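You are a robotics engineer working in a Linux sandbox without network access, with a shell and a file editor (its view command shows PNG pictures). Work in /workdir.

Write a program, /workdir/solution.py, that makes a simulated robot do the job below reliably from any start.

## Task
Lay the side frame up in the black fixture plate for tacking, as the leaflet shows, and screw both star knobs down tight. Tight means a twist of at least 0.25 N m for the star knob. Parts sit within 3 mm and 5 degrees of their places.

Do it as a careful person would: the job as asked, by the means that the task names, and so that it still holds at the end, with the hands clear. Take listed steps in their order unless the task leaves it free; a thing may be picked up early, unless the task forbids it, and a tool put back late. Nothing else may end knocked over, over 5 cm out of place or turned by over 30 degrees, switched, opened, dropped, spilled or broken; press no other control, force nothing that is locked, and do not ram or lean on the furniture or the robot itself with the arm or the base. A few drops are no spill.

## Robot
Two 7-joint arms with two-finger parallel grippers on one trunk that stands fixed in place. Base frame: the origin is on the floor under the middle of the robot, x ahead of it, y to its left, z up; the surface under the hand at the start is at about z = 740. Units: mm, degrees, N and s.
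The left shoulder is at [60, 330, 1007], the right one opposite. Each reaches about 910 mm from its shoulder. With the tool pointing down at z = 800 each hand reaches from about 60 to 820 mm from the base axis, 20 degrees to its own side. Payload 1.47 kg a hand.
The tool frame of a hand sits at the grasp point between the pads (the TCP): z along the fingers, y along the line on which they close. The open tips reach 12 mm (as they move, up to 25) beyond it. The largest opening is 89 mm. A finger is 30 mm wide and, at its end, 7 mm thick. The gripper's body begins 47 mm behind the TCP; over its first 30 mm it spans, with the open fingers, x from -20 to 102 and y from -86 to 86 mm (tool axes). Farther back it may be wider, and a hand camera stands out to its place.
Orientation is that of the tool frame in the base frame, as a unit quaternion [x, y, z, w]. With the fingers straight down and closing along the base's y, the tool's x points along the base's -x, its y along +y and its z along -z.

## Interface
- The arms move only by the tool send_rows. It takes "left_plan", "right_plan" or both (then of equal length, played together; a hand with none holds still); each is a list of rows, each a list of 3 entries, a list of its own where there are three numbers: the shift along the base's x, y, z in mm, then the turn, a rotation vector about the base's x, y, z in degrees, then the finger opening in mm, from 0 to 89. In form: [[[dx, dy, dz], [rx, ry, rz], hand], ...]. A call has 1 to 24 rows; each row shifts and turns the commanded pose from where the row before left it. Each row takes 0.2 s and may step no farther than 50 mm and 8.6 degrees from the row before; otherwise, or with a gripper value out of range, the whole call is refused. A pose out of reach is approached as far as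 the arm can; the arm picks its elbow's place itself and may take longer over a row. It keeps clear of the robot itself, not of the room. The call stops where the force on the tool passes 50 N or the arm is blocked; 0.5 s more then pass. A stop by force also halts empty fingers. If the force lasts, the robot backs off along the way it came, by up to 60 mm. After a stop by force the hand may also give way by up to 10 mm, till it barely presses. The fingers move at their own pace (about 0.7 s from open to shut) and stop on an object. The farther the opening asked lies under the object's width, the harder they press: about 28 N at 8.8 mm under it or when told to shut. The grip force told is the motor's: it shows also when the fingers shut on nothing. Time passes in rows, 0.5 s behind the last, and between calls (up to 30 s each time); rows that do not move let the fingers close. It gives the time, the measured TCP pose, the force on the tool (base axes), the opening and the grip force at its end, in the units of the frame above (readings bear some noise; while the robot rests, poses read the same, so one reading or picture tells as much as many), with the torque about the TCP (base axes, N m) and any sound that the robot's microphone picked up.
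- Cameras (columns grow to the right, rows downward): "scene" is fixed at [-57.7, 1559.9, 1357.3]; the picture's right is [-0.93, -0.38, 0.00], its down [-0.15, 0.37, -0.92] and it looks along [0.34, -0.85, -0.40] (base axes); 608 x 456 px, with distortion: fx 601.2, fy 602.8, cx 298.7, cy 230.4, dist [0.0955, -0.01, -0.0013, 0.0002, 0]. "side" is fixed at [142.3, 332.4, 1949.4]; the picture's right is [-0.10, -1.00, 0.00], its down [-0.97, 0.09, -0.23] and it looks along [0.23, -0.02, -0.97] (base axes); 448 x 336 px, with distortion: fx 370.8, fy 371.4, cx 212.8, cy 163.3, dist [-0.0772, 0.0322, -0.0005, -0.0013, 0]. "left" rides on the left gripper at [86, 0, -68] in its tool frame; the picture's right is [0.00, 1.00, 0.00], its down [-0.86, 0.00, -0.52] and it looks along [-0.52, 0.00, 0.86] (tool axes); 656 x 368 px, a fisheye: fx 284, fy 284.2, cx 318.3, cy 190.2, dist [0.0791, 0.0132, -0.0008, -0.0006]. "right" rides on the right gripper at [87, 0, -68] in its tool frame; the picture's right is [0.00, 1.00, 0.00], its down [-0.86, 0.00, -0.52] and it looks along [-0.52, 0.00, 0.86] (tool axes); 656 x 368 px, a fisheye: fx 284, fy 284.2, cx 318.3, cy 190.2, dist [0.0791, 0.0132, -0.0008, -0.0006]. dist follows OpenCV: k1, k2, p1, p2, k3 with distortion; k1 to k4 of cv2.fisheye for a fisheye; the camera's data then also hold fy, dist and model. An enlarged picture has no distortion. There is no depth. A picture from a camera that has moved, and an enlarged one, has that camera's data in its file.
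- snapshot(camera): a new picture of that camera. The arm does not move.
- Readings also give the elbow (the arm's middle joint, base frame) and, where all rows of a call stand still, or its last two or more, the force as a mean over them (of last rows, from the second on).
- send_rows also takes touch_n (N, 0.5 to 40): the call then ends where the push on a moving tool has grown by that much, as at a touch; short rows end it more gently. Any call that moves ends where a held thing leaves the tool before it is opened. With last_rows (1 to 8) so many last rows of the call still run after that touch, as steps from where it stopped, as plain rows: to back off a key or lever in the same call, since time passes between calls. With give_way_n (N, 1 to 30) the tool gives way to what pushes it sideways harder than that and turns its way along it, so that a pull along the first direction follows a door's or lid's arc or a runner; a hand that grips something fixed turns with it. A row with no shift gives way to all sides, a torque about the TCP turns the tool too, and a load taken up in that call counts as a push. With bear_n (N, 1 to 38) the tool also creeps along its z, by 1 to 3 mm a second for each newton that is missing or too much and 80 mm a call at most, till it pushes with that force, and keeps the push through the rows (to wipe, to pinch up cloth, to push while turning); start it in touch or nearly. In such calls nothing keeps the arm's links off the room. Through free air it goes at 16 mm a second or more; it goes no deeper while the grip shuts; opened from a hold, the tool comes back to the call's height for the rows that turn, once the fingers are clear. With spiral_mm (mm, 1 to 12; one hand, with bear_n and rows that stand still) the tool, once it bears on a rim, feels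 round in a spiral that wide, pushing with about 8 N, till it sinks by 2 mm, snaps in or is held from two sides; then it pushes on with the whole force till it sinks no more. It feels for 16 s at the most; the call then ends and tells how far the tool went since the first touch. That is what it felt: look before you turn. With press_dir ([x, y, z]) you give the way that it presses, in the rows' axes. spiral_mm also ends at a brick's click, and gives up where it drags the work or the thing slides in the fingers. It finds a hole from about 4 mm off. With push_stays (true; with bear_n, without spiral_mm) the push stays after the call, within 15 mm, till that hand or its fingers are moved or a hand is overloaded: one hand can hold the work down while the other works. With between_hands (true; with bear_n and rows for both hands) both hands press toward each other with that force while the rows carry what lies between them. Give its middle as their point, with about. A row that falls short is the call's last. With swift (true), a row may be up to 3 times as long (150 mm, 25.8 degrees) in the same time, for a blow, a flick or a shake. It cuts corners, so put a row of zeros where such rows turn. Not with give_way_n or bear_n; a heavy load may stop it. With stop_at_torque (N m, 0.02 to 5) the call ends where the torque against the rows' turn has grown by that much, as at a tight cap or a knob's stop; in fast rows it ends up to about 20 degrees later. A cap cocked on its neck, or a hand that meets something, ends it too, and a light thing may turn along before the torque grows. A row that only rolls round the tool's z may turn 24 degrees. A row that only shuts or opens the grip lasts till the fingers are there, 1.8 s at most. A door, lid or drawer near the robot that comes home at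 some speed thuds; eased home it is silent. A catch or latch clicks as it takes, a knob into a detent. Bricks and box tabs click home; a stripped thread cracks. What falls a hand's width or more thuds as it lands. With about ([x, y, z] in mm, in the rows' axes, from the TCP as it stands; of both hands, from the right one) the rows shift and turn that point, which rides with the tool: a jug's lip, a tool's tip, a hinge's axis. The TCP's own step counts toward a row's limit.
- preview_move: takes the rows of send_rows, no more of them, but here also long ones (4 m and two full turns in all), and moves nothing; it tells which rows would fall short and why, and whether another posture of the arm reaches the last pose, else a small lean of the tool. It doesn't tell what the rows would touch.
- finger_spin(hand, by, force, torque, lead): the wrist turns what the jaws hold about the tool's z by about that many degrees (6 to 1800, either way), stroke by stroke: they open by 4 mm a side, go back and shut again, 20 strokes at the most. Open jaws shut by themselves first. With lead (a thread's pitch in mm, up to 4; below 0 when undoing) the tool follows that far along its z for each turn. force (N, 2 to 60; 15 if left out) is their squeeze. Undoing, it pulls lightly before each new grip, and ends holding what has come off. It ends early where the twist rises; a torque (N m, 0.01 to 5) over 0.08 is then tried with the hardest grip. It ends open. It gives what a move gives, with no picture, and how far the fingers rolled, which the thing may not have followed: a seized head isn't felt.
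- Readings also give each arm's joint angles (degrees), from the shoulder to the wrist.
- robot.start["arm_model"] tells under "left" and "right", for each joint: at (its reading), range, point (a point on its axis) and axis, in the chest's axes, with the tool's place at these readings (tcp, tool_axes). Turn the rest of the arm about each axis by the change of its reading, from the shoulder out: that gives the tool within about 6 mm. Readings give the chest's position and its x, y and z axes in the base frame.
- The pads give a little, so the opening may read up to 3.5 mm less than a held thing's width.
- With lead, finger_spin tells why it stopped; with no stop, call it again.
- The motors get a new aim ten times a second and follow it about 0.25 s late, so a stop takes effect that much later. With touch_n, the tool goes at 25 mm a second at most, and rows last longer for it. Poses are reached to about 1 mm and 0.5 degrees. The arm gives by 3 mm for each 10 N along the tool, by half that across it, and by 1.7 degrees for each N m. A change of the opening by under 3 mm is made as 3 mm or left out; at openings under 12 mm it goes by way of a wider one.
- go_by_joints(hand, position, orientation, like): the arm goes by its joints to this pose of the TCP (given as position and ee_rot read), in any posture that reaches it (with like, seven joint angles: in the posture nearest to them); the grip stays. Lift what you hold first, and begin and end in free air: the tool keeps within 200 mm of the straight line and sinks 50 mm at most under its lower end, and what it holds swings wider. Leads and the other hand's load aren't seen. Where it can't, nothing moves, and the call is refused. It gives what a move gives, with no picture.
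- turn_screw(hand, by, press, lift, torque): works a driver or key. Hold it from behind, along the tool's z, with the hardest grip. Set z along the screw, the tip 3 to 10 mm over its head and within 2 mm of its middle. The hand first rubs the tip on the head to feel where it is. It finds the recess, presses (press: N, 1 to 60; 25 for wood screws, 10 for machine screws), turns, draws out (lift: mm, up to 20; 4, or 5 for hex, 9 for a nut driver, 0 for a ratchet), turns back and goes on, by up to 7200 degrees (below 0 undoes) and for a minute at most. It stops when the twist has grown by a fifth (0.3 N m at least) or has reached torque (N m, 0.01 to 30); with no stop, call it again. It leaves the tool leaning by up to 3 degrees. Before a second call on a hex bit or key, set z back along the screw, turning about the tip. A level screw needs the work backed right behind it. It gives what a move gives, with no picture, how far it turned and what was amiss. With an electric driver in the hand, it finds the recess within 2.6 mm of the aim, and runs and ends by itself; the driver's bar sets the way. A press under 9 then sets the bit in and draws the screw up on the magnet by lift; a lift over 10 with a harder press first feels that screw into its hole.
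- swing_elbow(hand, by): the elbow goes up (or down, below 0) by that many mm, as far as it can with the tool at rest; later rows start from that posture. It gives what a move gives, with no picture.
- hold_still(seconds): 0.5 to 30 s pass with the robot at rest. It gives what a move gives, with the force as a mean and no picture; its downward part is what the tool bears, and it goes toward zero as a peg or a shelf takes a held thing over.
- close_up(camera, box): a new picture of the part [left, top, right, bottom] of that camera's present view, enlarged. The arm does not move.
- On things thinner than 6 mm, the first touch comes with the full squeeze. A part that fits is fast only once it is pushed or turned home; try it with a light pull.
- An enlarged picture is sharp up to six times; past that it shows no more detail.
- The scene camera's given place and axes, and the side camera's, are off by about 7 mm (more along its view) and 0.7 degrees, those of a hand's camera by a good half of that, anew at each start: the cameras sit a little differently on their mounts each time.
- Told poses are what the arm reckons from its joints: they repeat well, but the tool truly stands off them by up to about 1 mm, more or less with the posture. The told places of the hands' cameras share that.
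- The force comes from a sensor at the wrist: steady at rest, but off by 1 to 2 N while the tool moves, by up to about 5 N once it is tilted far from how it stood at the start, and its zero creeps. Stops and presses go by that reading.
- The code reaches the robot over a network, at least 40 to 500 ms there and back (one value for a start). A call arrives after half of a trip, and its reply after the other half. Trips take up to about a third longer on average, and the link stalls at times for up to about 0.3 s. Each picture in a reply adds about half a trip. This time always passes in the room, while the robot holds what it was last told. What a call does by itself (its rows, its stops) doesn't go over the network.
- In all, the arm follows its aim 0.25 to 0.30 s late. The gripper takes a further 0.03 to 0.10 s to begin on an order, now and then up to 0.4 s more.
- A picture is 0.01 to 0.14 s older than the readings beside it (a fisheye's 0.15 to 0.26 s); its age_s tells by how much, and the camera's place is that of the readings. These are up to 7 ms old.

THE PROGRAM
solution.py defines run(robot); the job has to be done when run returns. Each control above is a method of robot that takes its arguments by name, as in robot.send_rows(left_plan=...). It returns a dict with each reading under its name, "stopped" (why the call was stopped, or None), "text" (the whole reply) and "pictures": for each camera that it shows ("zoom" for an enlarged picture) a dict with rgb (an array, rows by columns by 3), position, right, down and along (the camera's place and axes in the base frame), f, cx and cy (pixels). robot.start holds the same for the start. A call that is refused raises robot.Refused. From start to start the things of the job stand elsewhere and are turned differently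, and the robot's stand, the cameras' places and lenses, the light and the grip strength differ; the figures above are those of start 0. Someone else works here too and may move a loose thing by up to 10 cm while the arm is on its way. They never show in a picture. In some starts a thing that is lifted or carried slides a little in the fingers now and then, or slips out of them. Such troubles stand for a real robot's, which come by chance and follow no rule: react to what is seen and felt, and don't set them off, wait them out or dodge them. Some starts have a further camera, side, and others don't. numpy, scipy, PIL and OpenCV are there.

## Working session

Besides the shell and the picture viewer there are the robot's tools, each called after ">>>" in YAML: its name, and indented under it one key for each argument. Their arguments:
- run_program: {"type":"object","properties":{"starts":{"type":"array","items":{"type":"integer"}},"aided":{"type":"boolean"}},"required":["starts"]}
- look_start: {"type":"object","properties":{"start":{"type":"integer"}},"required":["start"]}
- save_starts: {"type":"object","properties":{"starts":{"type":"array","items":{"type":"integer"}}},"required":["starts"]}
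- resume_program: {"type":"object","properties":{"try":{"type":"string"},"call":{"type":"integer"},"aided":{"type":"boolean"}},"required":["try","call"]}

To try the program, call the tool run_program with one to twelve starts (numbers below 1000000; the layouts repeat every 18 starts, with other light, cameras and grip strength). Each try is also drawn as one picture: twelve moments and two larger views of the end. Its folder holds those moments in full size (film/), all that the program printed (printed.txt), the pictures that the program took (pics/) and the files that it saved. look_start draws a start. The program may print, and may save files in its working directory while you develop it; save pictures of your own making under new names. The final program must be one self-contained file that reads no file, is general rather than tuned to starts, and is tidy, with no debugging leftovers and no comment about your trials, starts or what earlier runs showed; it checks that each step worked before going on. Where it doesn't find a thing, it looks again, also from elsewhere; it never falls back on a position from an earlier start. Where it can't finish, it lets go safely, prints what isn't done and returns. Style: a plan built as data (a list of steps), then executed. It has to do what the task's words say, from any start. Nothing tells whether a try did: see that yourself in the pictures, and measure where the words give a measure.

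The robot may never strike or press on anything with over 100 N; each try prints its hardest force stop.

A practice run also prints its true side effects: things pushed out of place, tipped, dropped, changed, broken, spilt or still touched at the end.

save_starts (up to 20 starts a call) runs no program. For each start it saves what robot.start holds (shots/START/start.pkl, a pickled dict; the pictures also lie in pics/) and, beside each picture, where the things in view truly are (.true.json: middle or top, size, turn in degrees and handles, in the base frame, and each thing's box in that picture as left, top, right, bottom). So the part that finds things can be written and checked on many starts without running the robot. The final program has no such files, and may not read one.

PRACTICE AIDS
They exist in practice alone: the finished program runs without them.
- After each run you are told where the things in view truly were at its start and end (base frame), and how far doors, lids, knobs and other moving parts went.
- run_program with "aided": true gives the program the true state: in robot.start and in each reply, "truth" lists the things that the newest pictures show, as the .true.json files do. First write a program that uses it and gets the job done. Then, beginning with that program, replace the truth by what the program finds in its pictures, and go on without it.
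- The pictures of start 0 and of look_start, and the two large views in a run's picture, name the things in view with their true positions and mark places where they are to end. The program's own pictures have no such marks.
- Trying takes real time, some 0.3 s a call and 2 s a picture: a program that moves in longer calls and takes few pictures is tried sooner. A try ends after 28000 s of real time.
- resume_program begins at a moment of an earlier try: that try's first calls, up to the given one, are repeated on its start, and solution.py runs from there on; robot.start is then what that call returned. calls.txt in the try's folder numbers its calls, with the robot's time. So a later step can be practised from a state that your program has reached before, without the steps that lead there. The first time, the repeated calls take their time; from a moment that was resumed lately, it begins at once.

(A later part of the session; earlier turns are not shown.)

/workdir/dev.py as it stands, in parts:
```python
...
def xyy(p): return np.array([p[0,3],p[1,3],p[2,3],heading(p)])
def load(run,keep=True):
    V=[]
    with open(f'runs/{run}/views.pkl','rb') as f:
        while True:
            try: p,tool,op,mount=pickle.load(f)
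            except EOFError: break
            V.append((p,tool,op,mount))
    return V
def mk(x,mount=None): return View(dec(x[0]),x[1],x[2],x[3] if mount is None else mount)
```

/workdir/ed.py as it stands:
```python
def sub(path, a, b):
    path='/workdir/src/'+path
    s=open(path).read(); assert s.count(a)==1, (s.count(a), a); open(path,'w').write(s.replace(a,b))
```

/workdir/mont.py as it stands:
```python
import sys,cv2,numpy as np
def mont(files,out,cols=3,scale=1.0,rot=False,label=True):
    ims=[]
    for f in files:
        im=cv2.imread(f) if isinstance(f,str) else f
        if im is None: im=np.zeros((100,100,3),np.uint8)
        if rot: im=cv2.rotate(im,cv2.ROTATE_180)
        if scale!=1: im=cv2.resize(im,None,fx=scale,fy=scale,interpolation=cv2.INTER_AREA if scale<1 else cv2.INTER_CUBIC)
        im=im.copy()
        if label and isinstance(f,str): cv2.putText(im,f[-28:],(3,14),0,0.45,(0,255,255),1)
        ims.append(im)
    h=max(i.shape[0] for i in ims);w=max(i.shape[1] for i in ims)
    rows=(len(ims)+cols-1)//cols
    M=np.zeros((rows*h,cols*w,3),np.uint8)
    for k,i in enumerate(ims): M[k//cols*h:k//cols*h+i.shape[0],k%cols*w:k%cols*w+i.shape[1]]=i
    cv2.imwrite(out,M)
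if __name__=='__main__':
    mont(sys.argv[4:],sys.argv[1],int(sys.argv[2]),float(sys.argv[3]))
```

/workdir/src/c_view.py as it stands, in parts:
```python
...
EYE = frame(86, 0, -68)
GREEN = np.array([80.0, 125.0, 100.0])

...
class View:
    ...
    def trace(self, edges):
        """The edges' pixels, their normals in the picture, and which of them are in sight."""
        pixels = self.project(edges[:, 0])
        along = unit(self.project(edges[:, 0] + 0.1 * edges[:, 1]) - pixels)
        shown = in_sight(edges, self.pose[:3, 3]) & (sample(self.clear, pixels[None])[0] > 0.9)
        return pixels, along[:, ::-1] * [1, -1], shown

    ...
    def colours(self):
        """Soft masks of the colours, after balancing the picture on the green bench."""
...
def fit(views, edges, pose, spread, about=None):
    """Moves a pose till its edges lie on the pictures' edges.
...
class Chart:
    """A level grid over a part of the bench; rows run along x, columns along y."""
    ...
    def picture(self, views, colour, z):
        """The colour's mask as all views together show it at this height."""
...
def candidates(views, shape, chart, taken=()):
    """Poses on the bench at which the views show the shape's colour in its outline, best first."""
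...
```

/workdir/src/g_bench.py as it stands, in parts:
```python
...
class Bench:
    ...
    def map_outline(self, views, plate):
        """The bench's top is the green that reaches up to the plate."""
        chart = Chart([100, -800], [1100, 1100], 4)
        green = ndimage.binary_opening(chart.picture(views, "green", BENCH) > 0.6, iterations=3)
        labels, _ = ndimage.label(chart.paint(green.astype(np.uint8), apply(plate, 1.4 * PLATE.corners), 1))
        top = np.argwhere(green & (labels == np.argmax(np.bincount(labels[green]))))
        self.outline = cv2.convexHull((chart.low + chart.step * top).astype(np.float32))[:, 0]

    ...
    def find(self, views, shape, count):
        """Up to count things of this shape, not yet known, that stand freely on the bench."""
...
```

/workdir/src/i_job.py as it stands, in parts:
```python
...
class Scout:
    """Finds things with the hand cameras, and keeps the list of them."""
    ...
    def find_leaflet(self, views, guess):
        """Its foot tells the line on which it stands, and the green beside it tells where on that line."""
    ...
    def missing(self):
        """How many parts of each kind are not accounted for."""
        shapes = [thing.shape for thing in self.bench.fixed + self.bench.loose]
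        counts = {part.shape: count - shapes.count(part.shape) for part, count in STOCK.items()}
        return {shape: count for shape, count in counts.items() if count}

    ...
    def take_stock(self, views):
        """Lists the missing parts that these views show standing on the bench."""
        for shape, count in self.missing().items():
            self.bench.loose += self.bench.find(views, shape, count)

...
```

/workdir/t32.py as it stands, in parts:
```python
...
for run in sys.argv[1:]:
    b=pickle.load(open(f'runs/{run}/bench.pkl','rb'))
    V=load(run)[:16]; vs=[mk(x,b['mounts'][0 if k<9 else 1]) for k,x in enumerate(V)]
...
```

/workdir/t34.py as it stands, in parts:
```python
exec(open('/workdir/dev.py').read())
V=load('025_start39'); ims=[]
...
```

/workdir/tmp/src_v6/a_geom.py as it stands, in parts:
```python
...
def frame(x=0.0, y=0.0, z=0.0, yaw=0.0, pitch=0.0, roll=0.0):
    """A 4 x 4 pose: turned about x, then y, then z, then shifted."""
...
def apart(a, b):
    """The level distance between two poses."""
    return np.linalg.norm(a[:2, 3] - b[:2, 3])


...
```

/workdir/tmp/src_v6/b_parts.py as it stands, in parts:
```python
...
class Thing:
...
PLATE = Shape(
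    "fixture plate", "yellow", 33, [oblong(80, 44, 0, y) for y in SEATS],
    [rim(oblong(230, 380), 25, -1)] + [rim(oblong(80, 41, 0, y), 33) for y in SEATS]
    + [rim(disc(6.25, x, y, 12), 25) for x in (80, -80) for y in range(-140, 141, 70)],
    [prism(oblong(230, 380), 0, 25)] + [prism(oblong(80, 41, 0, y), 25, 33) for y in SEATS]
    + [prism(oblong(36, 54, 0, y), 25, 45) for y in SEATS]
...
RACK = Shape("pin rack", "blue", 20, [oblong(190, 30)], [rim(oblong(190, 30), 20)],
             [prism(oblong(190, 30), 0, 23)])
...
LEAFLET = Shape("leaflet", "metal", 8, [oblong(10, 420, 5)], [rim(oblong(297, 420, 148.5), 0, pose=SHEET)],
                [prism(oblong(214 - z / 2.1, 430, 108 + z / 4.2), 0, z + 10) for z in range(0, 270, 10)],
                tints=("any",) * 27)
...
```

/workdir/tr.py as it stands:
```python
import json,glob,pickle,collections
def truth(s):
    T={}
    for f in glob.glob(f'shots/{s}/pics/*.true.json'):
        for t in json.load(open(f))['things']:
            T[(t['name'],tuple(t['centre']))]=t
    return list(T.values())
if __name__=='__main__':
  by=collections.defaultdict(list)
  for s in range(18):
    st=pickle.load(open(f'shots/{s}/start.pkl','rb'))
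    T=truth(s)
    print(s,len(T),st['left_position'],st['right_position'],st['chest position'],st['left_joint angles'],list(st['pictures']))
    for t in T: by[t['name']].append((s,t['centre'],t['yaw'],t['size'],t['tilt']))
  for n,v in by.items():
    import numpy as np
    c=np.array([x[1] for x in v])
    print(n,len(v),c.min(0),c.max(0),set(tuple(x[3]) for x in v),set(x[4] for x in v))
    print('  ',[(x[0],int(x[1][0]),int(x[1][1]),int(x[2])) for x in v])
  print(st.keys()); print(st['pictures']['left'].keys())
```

```bash
cd /workdir && cat src/e_hand.py src/f_tipped.py
```

```text
def cloud(solids):
    """Points on the bounding boxes of the solids."""
    points = []
    for solid in solids:
        low, high = solid.min(axis=0), solid.max(axis=0)
        counts = np.clip(np.ceil((high - low) / 5), 1, 10).astype(int)
        shares = np.indices(counts + 1).reshape(3, -1).T / counts
        points.append(low + (high - low) * shares[(shares % 1 == 0).any(axis=1)])
    return np.vstack(points)


@lru_cache(maxsize=None)
def hand_cloud(*openings):
    return np.unique(np.vstack([cloud(gripper(opening)) for opening in openings]), axis=0)


class Relief:
    """The heights of the things on the bench, widened by several margins."""
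    chart = Chart([-100, -900], [1200, 1200])
    margins = np.array([0, 1.5, 3, 6, 9, 21])

    def __init__(self, things, outline):
        self.outline, heights = outline, np.full(self.chart.size, BENCH, np.float32)
        for solid in sorted((solid for thing in things for solid in thing.solids), key=lambda solid: solid[:, 2].max()):
            self.chart.paint(heights, solid, solid[:, 2].max())
        sizes = (2 * self.margins / self.chart.step + 1).astype(int)
        self.layers = np.dstack([cv2.dilate(heights, cv2.getStructuringElement(cv2.MORPH_ELLIPSE, (size, size)))
                                 for size in sizes])
        self.cores = cv2.erode(heights, np.ones((5, 5), np.uint8))

    def cells(self, points):
        cells = np.clip(np.round(self.chart.cells(points)).astype(int), 0, np.subtract(self.chart.size, 1))
        return cells[..., 0], cells[..., 1]

    def height(self, points):
        """The height of what is surely under each point."""
        return self.cores[self.cells(points)]

    def depths(self, points):
        return (self.layers[self.cells(points)] - points[:, 2:]).max(axis=0)

    def room(self, points):
        """The widest margin that the points keep to all sides; below 0 if they touch something."""
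        return max(self.margins[self.depths(points) < -0.8], default=-1)

    def lift(self, points):
        """How far the points have to rise to pass everything safely."""
        return self.depths(points)[-1] + 15


class Hand:
    """One arm with its gripper and camera."""
    WIDE = 89.0

    def __init__(self, robot, side):
        self.robot, self.side = robot, side
        self.chain = Chain(robot.start, side)
        self.mount = np.zeros(6)
        self.opening = self.WIDE
        self.part = self.held = None
        self.snags = []    # the poses at which it has tried to take a part in vain
        self.wary = 0.0    # how much higher it travels, after it has met something unknown
        self.note(robot.start)

    def note(self, reply):
        self.pose = frame(*reply[self.side + "_position"])
        self.pose[:3, :3] = Rotation.from_quat(reply[self.side + "_ee_rot"]).as_matrix()
        self.joints = np.array(reply[self.side + "_joint angles"])
        self.gap, self.force = reply[self.side + "_opening"], np.linalg.norm(reply[self.side + "_wrist_force"])
        self.moment, stopped = np.array(reply[self.side + "_moment"]), reply.get("stopped") or ""
        if self.part and ("left the tool" in stopped or self.gap < self.opening + 1.2):
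            name, self.part = self.part.shape.name, None
            raise Lost(f"the {name} slipped out of the fingers", self.pose)
        return stopped

    # ---- moving

    def send(self, poses, **options):
        """One call with a row for each pose; tells why it stopped, if it did."""
        rows = [[(b[:3, 3] - a[:3, 3]).tolist(), turn_of(b @ inverse(a)).tolist(), float(self.opening)]
                for a, b in zip([self.pose] + poses, poses)]
        try:
            return self.note(self.robot.send_rows(**{self.side + "_plan": rows}, **options))
        except self.robot.Refused as refusal:
            raise Trouble(f"a move of the {self.side} hand was refused: {refusal}") from refusal

    def follow(self, poses, **options):
        """Moves through the poses, taking them up again where a call fell short; tells why it stopped."""
        hitches = 0
        while poses:
            stopped = self.send(poses[:24], **options)
            if stopped:
                return stopped
            misses = [distance(self.pose, pose) for pose in poses[:24]]
            if misses[-1] < 5:
                poses = poses[24:]
            elif self.force > 7:
                return "it bears on something"
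            elif hitches < 2:
                hitches, nearest = hitches + 1, int(np.argmin(misses))
                poses = self.line(self.pose, poses[nearest]) + poses[nearest + 1:]
            else:
                raise Trouble(f"the {self.side} hand does not reach")
        return ""

    @staticmethod
    def line(start, goal, step=49.0):
        """Evenly spaced poses from start to goal."""
        shift, turn = goal[:3, 3] - start[:3, 3], turn_of(goal @ inverse(start))
        count = int(max(np.linalg.norm(shift) / step, np.linalg.norm(turn) / 8.3)) + 1
        return [between(start, goal, share) for share in np.linspace(0, 1, count + 1)[1:]]

    def drive(self, poses):
        """Follows the poses through free air and comes to rest at the last."""
        legs = zip([self.pose] + poses, poses + poses[-1:])
        stopped = self.follow([pose for start, goal in legs for pose in self.line(start, goal)])
        if stopped:
            self.wary += 15
            raise Trouble(f"the {self.side} hand did not get through: {stopped}")

    def move(self, goal, step=30.0):
        self.drive(self.line(self.pose, goal, step))

    def feel(self, goals, force, step=4.0):
        """Moves gently through the goals, till it touches something."""
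        legs = zip([self.pose] + goals, goals)
        self.follow([pose for start, goal in legs for pose in self.line(start, goal, step)], touch_n=force)

    def settle(self, goal):
        """Creeps sideways till it is in line with the goal; by halves, since small steps overshoot."""
        for _ in range(3):
            if apart(self.pose, goal) < 0.45:
                break
            self.send([between(self.pose, raised(goal, self.pose[2, 3] - goal[2, 3]), 0.5)])

    def twist(self, angle, shift, step, **options):
        """Turns about the upright through the TCP; tells whether it was stopped."""
        x, y, z = self.pose[:3, 3]
        shares = np.linspace(0, 1, int(np.ceil(abs(angle) / step)) + 1)[1:]
        return bool(self.follow([frame(x, y, z + t * shift, t * angle) @ frame(-x, -y, -z) @ self.pose
                                 for t in shares], **options))

    def body(self):
        """Points on the hand and on what it holds, as far out as that may slide, in the tool's frame."""
        points = hand_cloud(round(self.gap))
        if self.part:
            points = np.vstack([points, apply(raised(self.held, self.part.slack), cloud(self.part.shape.solids))])
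        return points

    def rise(self, relief):
        """Goes straight up till it is clear of everything."""
        lift = min(relief.lift(apply(self.pose, self.body())) + self.wary, self.chain.headroom(self.pose))
        if lift > 0:
            self.move(raised(self.pose, lift), 15)

    def route(self, goal, relief, pull):
        """A way round the shoulder with its cost, or None.

        An empty hand stays high. A part is carried low, slowly and away from the bench's edges.
        """
        poses, body = self.chain.arc(self.pose, goal, self.joints[6], pull, 30 if self.part else 46), self.body()
        needs = np.array([relief.lift(apply(pose, body)) for pose in poses])
        rooms = np.array([self.chain.headroom(pose) for pose in poses])
        heights = np.array([pose[2, 3] for pose in poses])
        if np.any((np.maximum(needs, 0) > rooms)[1:]) or needs.max() > 280:
            return None
        needs += self.wary
        if self.part:
            floors, count = heights + needs, np.arange(len(poses))
            floors[[0, -1]] = np.maximum(floors, heights)[[0, -1]]
            floors = np.max(floors - 25 * np.maximum(np.abs(count - count[:, None]) - 1, 0), axis=1)
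            risk = 3 * np.mean([max(0, 80 - within(relief.outline, pose[:3, 3])) for pose in poses])
        else:
            floors, risk = np.maximum(heights, np.max((heights + needs)[needs > 0], initial=BENCH)), 0
        lifts = np.minimum(floors - heights, np.maximum(rooms, 0))
        return floors.mean() + risk + abs(pull) / 4, [raised(pose, lift) for pose, lift in zip(poses, lifts)]

    def travel(self, goal, relief):
        """Goes up as far as the way needs, round the shoulder, and down to the goal."""
        routes = [self.route(goal, relief, pull) for pull in (0, 60, -60, 130, -130, 200)]
        if not any(routes):
            raise Trouble(f"the {self.side} hand has no free way")
        _, poses = min(filter(None, routes), key=lambda route: route[0])
        up = self.line(self.pose, poses[0], 30) + poses[:1] if poses[0][2, 3] > self.pose[2, 3] + 1 else []
        down = poses[-1:] + self.line(poses[-1], goal, 30) if poses[-1][2, 3] > goal[2, 3] + 1 else []
        self.drive(up + poses[1:] + down)

    def straighten(self, relief):
        """Brings a drifting elbow back up, where the hand has room for it."""
        joints = self.chain.solve(self.pose)
        if joints is None or abs(self.joints[2]) < 15:
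            return
        sweep = [self.chain.forward(self.joints + t * (joints - self.joints))[0] for t in (0.25, 0.5, 0.75)]
        if all(relief.lift(apply(pose, self.body())) < 0 for pose in sweep):
            orientation = Rotation.from_matrix(self.pose[:3, :3]).as_quat()
            with suppress(self.robot.Refused):
                self.note(self.robot.go_by_joints(hand=self.side, position=self.pose[:3, 3].tolist(),
                                                  orientation=orientation.tolist(), like=joints.tolist()))
            self.send([self.pose])

    def park(self, relief):
        side = self.chain.sense
        self.travel(pointing_down(300, 640 * side, 1070, 130 * side), relief)

    # ---- looking

    def viewpoints(self, point, away, yaw, tilt, relief):
        """Poses from which the camera looks at the point, those nearest to this yaw first."""
        bearing, radius = self.chain.polar(point)
        for shift, turn in product((0, 50, 100, 160), sorted(range(-180, 180, 20), key=abs)):
            aim = self.chain.around(bearing, radius + shift * np.sign(500 - radius))
            pose = pointing_down(*aim, point[2], yaw + turn, tilt)
            pose = pose @ frame(pitch=-31) @ frame(z=-away) @ frame(pitch=31) @ inverse(EYE)
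            if (self.chain.headroom(pose) > 60 and self.chain.solve(pose) is not None
                    and relief.lift(apply(pose, hand_cloud(self.WIDE))) < 0):
                yield pose

    def look_at(self, point, away, relief, yaw, tilt=31.0):
        for goal in islice(self.viewpoints(np.array(point), away, yaw, tilt, relief), 0, 9, 3):
            with suppress(Trouble):
                self.travel(goal, relief)
                self.straighten(relief)
                return self.look()
        raise Trouble(f"the {self.side} hand cannot look there")

    def look(self):
        if not self.part and self.opening != self.WIDE:
            self.set_fingers(self.WIDE)
        picture = self.robot.close_up(camera=self.side, box=[144, 0, 512, 368])["pictures"]["zoom"]
        return View(picture, self.pose, self.gap, self.mount)

    # ---- holding

    def set_fingers(self, opening):
        self.opening = opening
        self.send([self.pose])

    def shut_on(self, part):
        self.set_fingers(max(0, part.width - 12))
        if not part.width - 4.5 < self.gap < part.width + 4.5:
            raise Lost(f"the fingers did not shut on the {part.shape.name}", self.pose)

    def grasp(self, part, goal, grip):
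        """Shuts the fingers on the part; they centre it between them."""
        self.shut_on(part)
        x, _, z = apply(inverse(self.pose), goal[:3, 3])
        self.part, self.held = part, frame(x, 0, z) @ inverse(grip)

    def release(self, opening):
        self.part = None
        self.set_fingers(opening)

    def holding_at(self, pose):
        """The tool's pose that brings the held part to this pose."""
        return pose @ inverse(self.held)

    def height_over(self, seat):
        return (self.pose @ self.held)[2, 3] - seat[2, 3]

    def measure_slide(self):
        """Sees how far the part has slid down between the pads."""
        views, edges = [self.look()], self.part.shape.edges
        guesses = [self.pose @ raised(self.held, slide) for slide in np.arange(5, 15 + 2 * self.part.slack, 15)]
        poses = [fit(views, edges, pose, [0, 0, 9, 0, 0, 0], frame(*pose[:3, 3])) for pose in guesses]
        pose = max(poses, key=lambda pose: support(views, edges, pose)[0])
        if support(views, edges, pose)[0] > 0.35:
            self.held = inverse(self.pose) @ pose

    def lower(self, seat):
        """Lowers the held part till it bears; tells whether it is then down on its seat."""
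        self.feel([raised(self.pose, -self.height_over(seat) - 5)], 6, 2)
        if 2 < self.height_over(seat) < 9:
            self.feel([raised(self.pose, -self.height_over(seat) - 4)], 16, 2)
        if self.height_over(seat) > 7:
            self.measure_slide()
        return self.height_over(seat) < 7

    def feel_round(self):
        """Lets a part that bears on a rim find its hole or its pin."""
        self.send([self.pose] * 4, bear_n=10, spiral_mm=4, press_dir=[0, 0, -1])

    def bearing_side(self):
        """Presses lightly, and tells in which level direction the held part bears."""
        free = self.moment
        self.send([raised(self.pose, -3)] * 3)
        return np.cross(UP, self.moment - free)

    def is_fast(self):
        """Tells by a light pull whether the held part is fast."""
        start = self.pose
        self.feel([raised(start, 10)], 4, 1.5)
        return self.pose[2, 3] < start[2, 3] + 1.5

    def done(self):
        """Forgets the troubles that it had with the last part."""
        self.snags, self.wary = [], 0.0

    def screw_down(self, floor):
        """Turns the held knob clockwise, stroke by stroke, till it is tight; the TCP stays above the floor."""
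        knob, top, turned = self.part, self.pose, 0.0
        while turned < 4000:
            start, room = self.pose, 160 + self.chain.sense * self.joints[6]
            sweep = knob.shape.period * (room // knob.shape.period)
            height = top[2, 3] - THREAD_PITCH * (turned + sweep) / 360
            sink = np.clip(start[2, 3] - max(height, floor), 0, 2)
            stiff = self.twist(-sweep, -sink, 20 if height > floor + 2 else 8, stop_at_torque=0.4)
            turned += (heading(start) - heading(self.pose) + 20) % 360 - 20
            if self.part and not self.is_fast():
                raise Trouble(f"the {knob.shape.name} has not caught its thread")
            if stiff and self.twist(-16, 0, 2, stop_at_torque=0.25):
                return
            self.release(knob.width + 14)
            room = 160 - self.chain.sense * self.joints[6]
            self.twist(knob.shape.period * (room // knob.shape.period), 0, 22)
            self.settle(frame(*top[:2, 3], self.pose[2, 3], heading(self.pose)) @ DOWN)
            self.shut_on(knob)
        raise Trouble(f"the {knob.shape.name} does not tighten")


# ---------------------------------------------------------------- parts that have fallen

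def strangeness(view, things, outline, colour):
    """How much each pixel looks like an unknown thing of this colour; NaN where that cannot be told."""
    unsure, other, bench = range(3)
    expected = np.full(view.clear.shape, unsure, np.uint8)
    view.paint(expected, np.c_[outline, np.full(len(outline), BENCH)], bench)
    solids = [pair for thing in things for pair in zip(thing.solids, thing.shape.tints)]
    for solid, tint in sorted(solids, key=lambda pair: pair[0][:, 2].max()):
        view.paint(expected, solid, unsure)
        if tint not in (colour, "any"):
            view.paint(expected, solid[solid[:, 2] > solid[:, 2].max() - 3], other)
    expected = cv2.erode(expected, np.ones((7, 7), np.uint8))
    off_green = (1 - view.colours["green"]) * (1 if colour == "dark" else 0.7 * view.colours["lit"])
    mask = np.maximum(view.colours[colour], off_green * (expected == bench))
    return np.where((expected != unsure) & (view.clear > 0), mask, np.nan).astype(np.float32)


def blurred(mask, size):
    known = ~np.isnan(mask)
    total, weight = (cv2.GaussianBlur(image, (0, 0), size) for image in (np.nan_to_num(mask), np.float32(known)))
    return np.where(known, total / np.maximum(weight, 0.5), np.nan)


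def look_up(view, image, points):
    column, row = np.moveaxis(np.clip(view.project(points) + 0.5, 0, len(image) - 1).astype(int), -1, 0)
    return image[row, column]


def strange_points(views, masks, relief, centre, reach):
    """Points just above the known things round the centre, and how strange all the views find them."""
    steps = np.arange(-reach, reach, 4.0)
    points = np.array(np.meshgrid(centre[0] + steps, centre[1] + steps, np.arange(5, 50, 10.0))).reshape(3, -1).T
    points[:, 2] += relief.height(points)
    values = np.array([look_up(view, blurred(mask, 3), points) for view, mask in zip(views, masks)])
    return points, np.nansum(values, axis=0) / np.maximum(np.sum(values >= 0, axis=0), 0.7 * len(views))


def outline_match(views, masks, shape, poses, depth):
    """For each pose, how much of its lines the pictures bear out at this depth, and how long they are."""
    points, stretches, fronts, backs = np.moveaxis(shape.lines, 1, 0)
    borne, length = np.zeros((2, len(poses)))
    for view, mask in zip(views, masks):
        p, e, rays = shape.drawing(apply_each(inverse(poses), view.pose[None, :3, 3])[:, 0])
        across = np.cross(stretches[e], rays)
        outward = depth * unit(across) * np.sign(np.sum(across * (fronts + backs)[e], axis=1, keepdims=True))
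        sides = apply_each(poses[p], np.stack([points[e] - outward, points[e] + outward], axis=1))
        image = np.dstack([blurred(mask, 0.6 * depth * view.scale(poses[0])), view.tone, view.clear])
        values = look_up(view, image, sides)
        step, weight = values[:, 0] - values[:, 1], np.linalg.norm(across, axis=1) * values[:, :, 4].min(axis=1)
        contrast = 1 - 30 / (30 + np.linalg.norm(step[:, 1:4], axis=1))
        parting = np.where(shape.owners[e] < 0, 0.6 * contrast, np.nan_to_num(step[:, 0]))
        borne += np.bincount(p, (parting + contrast) / 2 * weight, len(poses))
        length += np.bincount(p, weight, len(poses))
    return borne, length


def fit_any_pose(views, masks, shape, relief, centre):
    """The pose in which a thing of this shape best explains the masks, and how sure that is (0 to 1).

    Random poses through the strange points are bred on, with ever smaller changes. A pose
    counts for less if the thing would sag to some side before it met a support.
    """
    random, middle = np.random.default_rng(), frame(*shape.middle)
    body = random.permutation(shape.points)[:150]
    arms = np.linalg.norm(np.cross(np.eye(3)[:, None], body - shape.middle), axis=2).max(axis=1)

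    def judged(poses, depth):
        points = apply_each(poses, body)
        gaps = points[..., 2] - relief.height(points) + 1
        lifts = np.maximum(-gaps.min(axis=1), 0)
        sides = (points - apply_each(poses, shape.middle[None]))[..., :2] @ disc(1, count=8).T > -4
        sag = np.where(sides, gaps[..., None], 100).min(axis=1).max(axis=1) + lifts
        poses[:, 2, 3] += lifts
        borne, length = outline_match(views, masks, shape, poses, depth)
        return borne * (1 - 0.3 * ramp(sag, 2 + depth, 15 + 4 * depth)) - length * 0.3 / max(depth / 2, 1)

    seeds, strange = strange_points(views, masks, relief, centre, arms.max() + 40)
    weights = strange.astype(float) ** 6 + 1e-12
    poses = np.tile(np.eye(4), (20000, 1, 1))
    poses[:, :3, :3] = Rotation.from_quat(random.normal(size=(len(poses), 4))).as_matrix()
    heights = np.ptp(apply_each(poses, shape.corners)[..., 2], axis=1)
    poses = poses[np.argsort(heights - random.exponential(25, len(poses)))[:4000]]
    poses[:, :3, 3] = (random.choice(seeds, len(poses), p=weights / weights.sum())
                       - apply_each(poses, random.choice(body, (len(poses), 1)))[:, 0])
    poses = poses[np.argsort(-judged(poses, 5))[:24]]
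    for depth in np.geomspace(6, 0.9, 30):
        changes = random.normal(size=(len(poses) * 40, 6)) * depth * np.r_[1.5, 1.5, 1.5, np.degrees(2 / arms)]
        changes *= random.random(changes.shape) < 0.5
        changes[::40] = 0
        brood = np.repeat(poses, 40, axis=0) @ middle @ nudge(changes) @ inverse(middle)
        scores = judged(brood, depth).reshape(-1, 40)
        best = np.argsort(-scores.max(axis=1))[:max(6, len(poses) - 1)]
        poses = brood[40 * best + scores.argmax(axis=1)[best]]
    borne, length = outline_match(views, masks, shape, poses[:1], 1.5)
    poses = [poses[0] @ middle @ frame(roll=roll) @ inverse(middle) for roll in shape.rolls]
    return max(poses, key=lambda pose: pose[2, 2]), borne[0] / max(length[0], 1)
```

```bash
cd /workdir && cat > t35.py <<'EOF'
# survey regression over recorded views
exec(open('/workdir/dev.py').read())
import resource,re,os
SH={v.name:v for v in list(globals().values()) if isinstance(v,Shape)}
def first(run,n):
    V=[]
    with open(f'runs/{run}/views.pkl','rb') as f:
        while len(V)<n:
            try: V.append(pickle.load(f))
            except EOFError: break
    return V
class R: pass
for run in sys.argv[1:]:
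    t0=time.process_time()
    txt=open(f'runs/{run}/trace.txt').read(); head=txt[:txt.index('FIND')]; n=len(re.findall(r'\] VIEW',head))
    V=first(run,n); nl=n-7
    mounts=[V[nl-1][3],V[n-1][3]]
    vs=[mk(x,mounts[0 if k<nl else 1]) for k,x in enumerate(V)]
    st=pickle.load(open('runs/020_start36/bench.pkl','rb'))['start']
    r=R(); r.start=st; j=Scout(r)
    x,y=500,230
    peaks=candidates(vs[:nl-3],PLATE,Chart([x-300,y-350],[x+300,y+350],3))
    pose=fit(vs[:nl-3],PLATE.edges,peaks[0][1],[6,6,0,0,0,2])
    plate,leaflet=Thing(PLATE,pose),Thing(LEAFLET,frame(170)@pose); j.bench.fixed+=[plate,leaflet]
    j.bench.map_outline(vs,pose); leaflet.pose=j.find_leaflet(vs,leaflet.pose)
    j.bench.fixed+=j.bench.find(vs,RACK,1); j.take_stock(vs)
    o=j.bench.outline
    print(run,n,'plate',xyy(pose)[[0,1,3]],'outline',o.min(0),o.max(0),'leaflet',xyy(leaflet.pose)[[0,1,3]],'rack',sum(t.shape is RACK for t in j.bench.fixed),'missing',{s.name:c for s,c in j.missing().items()},'mem',resource.getrusage(0).ru_maxrss//1024,'t',round(time.process_time()-t0),flush=True)
    if os.path.exists(f'runs/{run}/bench.pkl'):
        b=pickle.load(open(f'runs/{run}/bench.pkl','rb'))
        for t in j.bench.loose:
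            d=min([apart(t.pose,p) for nme,p in b['loose'] if nme==t.shape.name],default=999)
            if d>2: print('   differs',t.shape.name,xyy(t.pose),round(d,1))
EOF
timeout 550 python3 t35.py 025_start40 025_start53 2>&1 | tail -30; tail -5 runs/025_start40/trace.txt | cut -c1-200; ls runs/025_start40; cat runs/025_start40/printed.txt | tail -5
```

```text
025_start40 16 plate [605.19 250.21  -0.1 ] outline [ 340. -456.] [1096.  956.] leaflet [826.52 248.03  -2.83] rack 1 missing {} mem 820 t 17
025_start53 16 plate [455.93 100.19   0.06] outline [ 188. -608.] [980. 804.] leaflet [670.59 101.62   8.06] rack 1 missing {} mem 931 t 16
   differs cross tube [ 412.07 -397.26  740.    -34.81] 471.2
   differs cross tube [ 284.69 -384.31  740.     53.49] 541.7
   differs cross tube [ 600.66 -122.42  740.     87.08] 138.3
   differs gusset [278.31 104.96 740.   -44.26] 232.6
   differs clamp bar [ 301.47 -228.61  740.    -24.05] 999
   differs clamp bar [ 451.01 -190.25  740.     84.03] 999
   differs collar [ 280.42 -122.82  740.     -0.  ] 302.1
   differs star knob [ 365.51 -134.19  740.     12.57] 383.8
   differs pin [307.35 -48.46 740.    -0.  ] 308.5
   differs pin [ 575.23 -322.26  740.     -0.  ] 358.9
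   differs pin [ 549.6  -373.69  740.     -0.  ] 412.8
[98|51] VIEW 15
[98|51] FIND pin rack [(681.0, -77.0, -90.0)] [0.76]
[98|51] FIND rail [(568.0, 730.0, 6.0), (568.0, 612.0, -1.0)] [0.71, 0.67, 0.26, 0.26, 0.25, 0.25]
[98|51] FIND cross tube [(449.0, -13.0, 1.0), (520.0, -192.0, 69.0), (490.0, -87.0, 0.0)] [0.83, 0.71, 0.64, 0.4, 0.31, 0.3]
[98|51] FIND gusset [(437.0, 501.0, 124.0), (435.0, 265.0, 149.0), (598.0, 541.0, -74.0), (718.0, 487.0, 39.0)] [0.86, 0.84, 0.79, 0.7, 0.17, 0.11]
calls.txt
fallen.pkl
film
film.png
fits.pkl
pics
printed.txt
solution.py
trace.txt
views.pkl
```

```bash
cd /workdir && cat runs/025_start40/printed.txt; tail -3 runs/025_start40/calls.txt | cut -c1-250; ls -la --time-style=full-iso runs/025_start40 | head -20; free -m; dmesg 2>/dev/null | tail -5; python3 - <<'EOF'
exec(open('/workdir/dev.py').read())
V=load('025_start40'); v=mk(V[3]); print(v.rgb.shape, {k:x.dtype for k,x in v.colours.items()}, v.tone.dtype)
EOF
grep -n "\.rgb\|\.tone\|colours\[" src/*.py | cut -c1-170
```

```text
47 97.0 s go_by_joints
48 98.0 s send_rows
49 98.2 s close_up
total 9868
drwxr-xr-x  4 agent agent    4096 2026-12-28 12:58:06.486822025 +0000 .
drwxr-xr-x 84 agent agent    4096 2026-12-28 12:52:51.230835493 +0000 ..
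-rw-r--r--  1 agent agent     970 1970-01-01 00:00:00.000000000 +0000 calls.txt
-rw-r--r--  1 agent agent       0 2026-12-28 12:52:28.526836463 +0000 fallen.pkl
drwxr-xr-x  2 agent agent    4096 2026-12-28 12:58:06.106822041 +0000 film
-rw-r--r--  1 agent agent 1407251 1970-01-01 00:00:00.000000000 +0000 film.png
-rw-r--r--  1 agent agent       0 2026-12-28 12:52:28.526836463 +0000 fits.pkl
drwxr-xr-x  2 agent agent    4096 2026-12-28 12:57:59.058822342 +0000 pics
-rw-r--r--  1 agent agent       0 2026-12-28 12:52:27.888793605 +0000 printed.txt
-rw-r--r--  1 agent agent   99364 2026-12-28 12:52:27.413433888 +0000 solution.py
-rw-r--r--  1 agent agent    5351 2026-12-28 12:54:20.262831689 +0000 trace.txt
-rw-r--r--  1 agent agent 8563270 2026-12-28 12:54:05.886832303 +0000 views.pkl
               total        used        free      shared  buff/cache   available
Mem:            3984         336        3524          13         363        3648
Swap:              0           0           0
(656, 656, 3) {'metal': dtype('float64'), 'red': dtype('float64'), 'yellow': dtype('float64'), 'dark': dtype('float64'), 'blue': dtype('float64'), 'green': dtype('float64'), 'lit': dtype('float64'), 'glare': dtype('float32')} float32
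src/c_view.py:45:        self.rgb = picture["rgb"].astype(np.float32)
src/c_view.py:51:        self.tone = cv2.GaussianBlur(16 * np.sqrt(self.rgb + 4), (0, 0), 0.8)
src/c_view.py:57:        clear = np.pad(np.ones(np.subtract(self.rgb.shape[:2], 8), np.float32), 4)
src/c_view.py:90:        profile = sum(sample(self.tone, lines + k * normals[:, None, ::-1] * [1, -1]) for k in (-1.5, 0, 1.5))
src/c_view.py:102:        slope = np.linalg.norm(sample(self.tone, pixels + 1.5 * normals)
src/c_view.py:103:                               - sample(self.tone, pixels - 1.5 * normals), axis=2)
src/c_view.py:109:        rgb = cv2.GaussianBlur(self.rgb, (0, 0), 0.8) + 6
src/c_view.py:194:                share *= 1 - 0.95 * sample(view.colours["glare"], pixels)
src/c_view.py:195:            total += share * sample(view.colours[colour], pixels)
src/f_tipped.py:16:    off_green = (1 - view.colours["green"]) * (1 if colour == "dark" else 0.7 * view.colours["lit"])
src/f_tipped.py:17:    mask = np.maximum(view.colours[colour], off_green * (expected == bench))
src/f_tipped.py:50:        image = np.dstack([blurred(mask, 0.6 * depth * view.scale(poses[0])), view.tone, view.clear])
src/i_job.py:53:            return sum(look_up(view, view.clear * view.colours["green"], points).sum() for view in views)
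```

```bash
cd /workdir && cat > tmp/e1.py <<'EOF'
from ed import sub
sub('c_view.py', 'GREEN = np.array([80.0, 125.0, 100.0])', 'GREEN = np.float32([80, 125, 100])')
sub('c_view.py', 'self.rgb = picture["rgb"].astype(np.float32)', 'self.rgb = picture["rgb"]')
sub('c_view.py', '16 * np.sqrt(self.rgb + 4)', '16 * np.sqrt(np.float32(self.rgb) + 4)')
sub('c_view.py', 'rgb = cv2.GaussianBlur(self.rgb, (0, 0), 0.8) + 6', 'rgb = cv2.GaussianBlur(np.float32(self.rgb), (0, 0), 0.8) + 6')
EOF
python3 tmp/e1.py; (timeout 570 python3 t35.py 025_start40 020_start36 022_start55 020_start38 025_start39 023_start40 024_start41 022_start42 022_start43 025_start44 025_start45 023_start46 023_start47 025_start48 021_start49 021_start50 022_start51 020_start52 019_start17 > tmp/r1.txt 2>&1 &) ; timeout 570 python3 t35.py 018_start10 018_start11 018_start2 018_start3 018_start8 018_start9 019_start12 019_start13 019_start14 019_start15 019_start16 020_start42 020_start49 020_start50 022_start57 022_start62 023_start41 023_start45 017_start1 017_start4 017_start5 017_start7 016_start6 > tmp/r2.txt 2>&1; cat tmp/r1.txt tmp/r2.txt | cut -c1-190
```

```text
025_start40 16 plate [605.19 250.21  -0.1 ] outline [ 340. -456.] [1096.  956.] leaflet [826.52 248.03  -2.83] rack 1 missing {} mem 547 t 15
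020_start36 16 plate [455.65 299.35  -0.02] outline [ 188. -408.] [ 984. 1004.] leaflet [645.66 424.19  -5.85] rack 1 missing {} mem 589 t 14
022_start55 16 plate [455.38 250.5    0.09] outline [ 188. -460.] [984. 956.] leaflet [632.24 324.34   4.39] rack 1 missing {} mem 598 t 16
020_start38 17 plate [455.21 251.09  -0.03] outline [ 192. -456.] [980. 956.] leaflet [659.29 177.72  -9.98] rack 1 missing {} mem 611 t 15
   differs star knob [264.14 351.77 740.   -26.7 ] 3.0
025_start39 16 plate [554.76 249.78   0.01] outline [ 288. -456.] [1076.  952.] leaflet [774.21 151.22   2.95] rack 1 missing {} mem 622 t 13
023_start40 16 plate [605.08 250.41  -0.07] outline [ 340. -452.] [1096.  956.] leaflet [825.81 248.17  -2.98] rack 1 missing {} mem 622 t 12
024_start41 16 plate [553.9  149.37  -0.05] outline [ 288. -552.] [1080.  852.] leaflet [780.77 203.29  -7.78] rack 1 missing {} mem 622 t 13
022_start42 16 plate [455.04 249.77   0.04] outline [ 188. -460.] [980. 952.] leaflet [665.6  271.89  -2.97] rack 1 missing {} mem 622 t 14
018_start10 16 plate [454.93 199.34   0.01] outline [ 188. -508.] [980. 904.] leaflet [642.45 242.86  -2.56] rack 1 missing {} mem 547 t 16
018_start11 17 plate [454.43 150.48  -0.04] outline [ 188. -552.] [980. 852.] leaflet [667.05  37.8    1.06] rack 1 missing {} mem 599 t 15
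   differs pin [ 621.42 -101.19  740.     -0.  ] 2.2
018_start2 16 plate [453.83 250.26  -0.02] outline [ 192. -456.] [980. 952.] leaflet [657.73 177.83 -10.37] rack 1 missing {} mem 617 t 15
018_start3 16 plate [555.09 249.1   -0.17] outline [ 284. -456.] [1080.  952.] leaflet [773.85 152.8    3.09] rack 1 missing {} mem 617 t 14
018_start8 16 plate [555.06 199.8   -0.07] outline [ 284. -504.] [1080.  904.] leaflet [770.97 147.52  -0.  ] rack 1 missing {} mem 617 t 13
018_start9 17 plate [504.61 150.12  -0.03] outline [ 236. -556.] [1032.  852.] leaflet [729.83 179.12  -3.11] rack 1 missing {} mem 617 t 13
   differs gusset [ 348.07  203.97  740.   -167.89] 3.8
019_start12 16 plate [555.23 199.28   0.04] outline [ 288. -508.] [1084.  904.] leaflet [783.24 285.72   4.99] rack 1 missing {} mem 622 t 13
019_start13 16 plate [554.22 300.54  -0.03] outline [ 292. -396.] [1080. 1008.] leaflet [702.79 207.33  -1.29] rack 1 missing {} mem 622 t 13
   differs gusset [ 514.74  548.99  740.   -128.08] 165.1
Traceback (most recent call last):
  File "/workdir/t35.py", line 15, in <module>
    txt=open(f'runs/{run}/trace.txt').read(); head=txt[:txt.index('FIND')]; n=len(re.findall(r'\] VIEW',head))
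                                                        ~~~~~~~~~^^^^^^^^
ValueError: substring not found
```

```bash
cd /workdir && timeout 570 python3 t35.py 019_start15 019_start16 020_start42 020_start49 020_start50 022_start57 022_start62 023_start41 023_start45 017_start1 017_start4 017_start5 017_start7 016_start6 > tmp/r2.txt 2>&1; tail -n +9 tmp/r1.txt | cut -c1-170;  cat tmp/r2.txt | cut -c1-170
```

```text
022_start42 16 plate [455.04 249.77   0.04] outline [ 188. -460.] [980. 952.] leaflet [665.6  271.89  -2.97] rack 1 missing {} mem 622 t 14
022_start43 16 plate [454.95 250.53  -0.19] outline [ 188. -452.] [980. 952.] leaflet [676.49 266.61   3.92] rack 1 missing {} mem 622 t 13
025_start44 16 plate [554.21 199.42  -0.11] outline [ 288. -504.] [1080.  900.] leaflet [770.92 144.81   0.04] rack 1 missing {} mem 622 t 12
025_start45 16 plate [504.52 150.45  -0.02] outline [ 236. -556.] [1032.  856.] leaflet [729.88 180.63  -3.39] rack 1 missing {} mem 622 t 13
023_start46 16 plate [455.98 200.97   0.12] outline [ 188. -504.] [984. 908.] leaflet [643.23 244.84  -2.8 ] rack 1 missing {} mem 622 t 14
023_start47 16 plate [455.09 149.5    0.01] outline [ 188. -552.] [980. 856.] leaflet [668.34  37.88   0.01] rack 1 missing {} mem 622 t 13
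025_start48 16 plate [553.81 200.43   0.04] outline [ 288. -504.] [1080.  900.] leaflet [782.   286.47   5.5 ] rack 1 missing {'collar': 1} mem 622 t 13
021_start49 16 plate [555.08 300.27   0.06] outline [ 288. -408.] [1080. 1004.] leaflet [703.37 209.4   -2.25] rack 1 missing {} mem 622 t 14
021_start50 16 plate [554.43 100.28  -0.13] outline [ 288. -604.] [1080.  804.] leaflet [757.48  -1.37  10.24] rack 1 missing {} mem 622 t 14
022_start51 16 plate [604.79 249.94  -0.09] outline [ 340. -456.] [1096.  956.] leaflet [801.14 202.54  -3.33] rack 1 missing {} mem 622 t 14
020_start52 16 plate [453.22 150.76  -0.07] outline [ 184. -552.] [980. 852.] leaflet [599.11 118.86   1.7 ] rack 1 missing {} mem 622 t 14
019_start17 16 plate [454.73 100.05  -0.01] outline [ 188. -608.] [980. 804.] leaflet [673.21  99.61   7.84] rack 1 missing {} mem 622 t 14
019_start15 16 plate [604.83 250.76  -0.01] outline [ 340. -460.] [1096.  952.] leaflet [802.95 205.7   -2.89] rack 1 missing {} mem 548 t 13
019_start16 17 plate [455.3  149.68   0.06] outline [ 184. -556.] [980. 852.] leaflet [601.03 117.45   1.59] rack 1 missing {} mem 599 t 13
   differs gusset [274.72 362.17 740.    49.72] 2.5
   differs star knob [304.62 292.05 740.    18.59] 3.0
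020_start42 16 plate [455.23 249.82   0.04] outline [ 184. -460.] [980. 952.] leaflet [666.73 271.9   -3.65] rack 1 missing {} mem 617 t 13
020_start49 16 plate [555.2  300.38   0.03] outline [ 284. -408.] [1080. 1004.] leaflet [702.56 206.5   -2.83] rack 1 missing {} mem 617 t 14
020_start50 16 plate [554.24 100.25   0.1 ] outline [ 288. -604.] [1080.  804.] leaflet [758.96   0.    10.91] rack 1 missing {'collar': 1} mem 618 t 13
022_start57 16 plate [554.97 249.88   0.01] outline [ 288. -456.] [1080.  956.] leaflet [775.85 150.66   3.55] rack 1 missing {} mem 618 t 14
022_start62 16 plate [554.19 201.17   0.21] outline [ 288. -504.] [1080.  904.] leaflet [770.74 147.79  -0.14] rack 1 missing {} mem 618 t 14
023_start41 16 plate [553.9  149.48  -0.11] outline [ 288. -552.] [1080.  852.] leaflet [779.97 203.32  -8.05] rack 1 missing {} mem 618 t 14
023_start45 16 plate [504.68 150.55  -0.02] outline [ 236. -552.] [1032.  856.] leaflet [729.26 179.88  -3.06] rack 1 missing {} mem 618 t 14
017_start1 16 plate [454.91 250.91  -0.04] outline [ 192. -456.] [980. 956.] leaflet [631.74 328.55   4.33] rack 1 missing {} mem 618 t 14
017_start4 16 plate [604.91 250.81  -0.07] outline [ 340. -456.] [1096.  956.] leaflet [825.24 248.67  -3.03] rack 1 missing {} mem 618 t 14
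017_start5 16 plate [554.21 151.28   0.16] outline [ 288. -556.] [1080.  856.] leaflet [781.23 205.97  -8.49] rack 1 missing {} mem 618 t 14
017_start7 16 plate [454.97 249.2   -0.04] outline [ 188. -460.] [980. 952.] leaflet [678.47 266.49   3.77] rack 1 missing {} mem 618 t 16
016_start6 16 plate [455.43 250.69  -0.03] outline [ 188. -464.] [980. 956.] leaflet [667.31 270.4   -3.82] rack 1 missing {} mem 618 t 16
```

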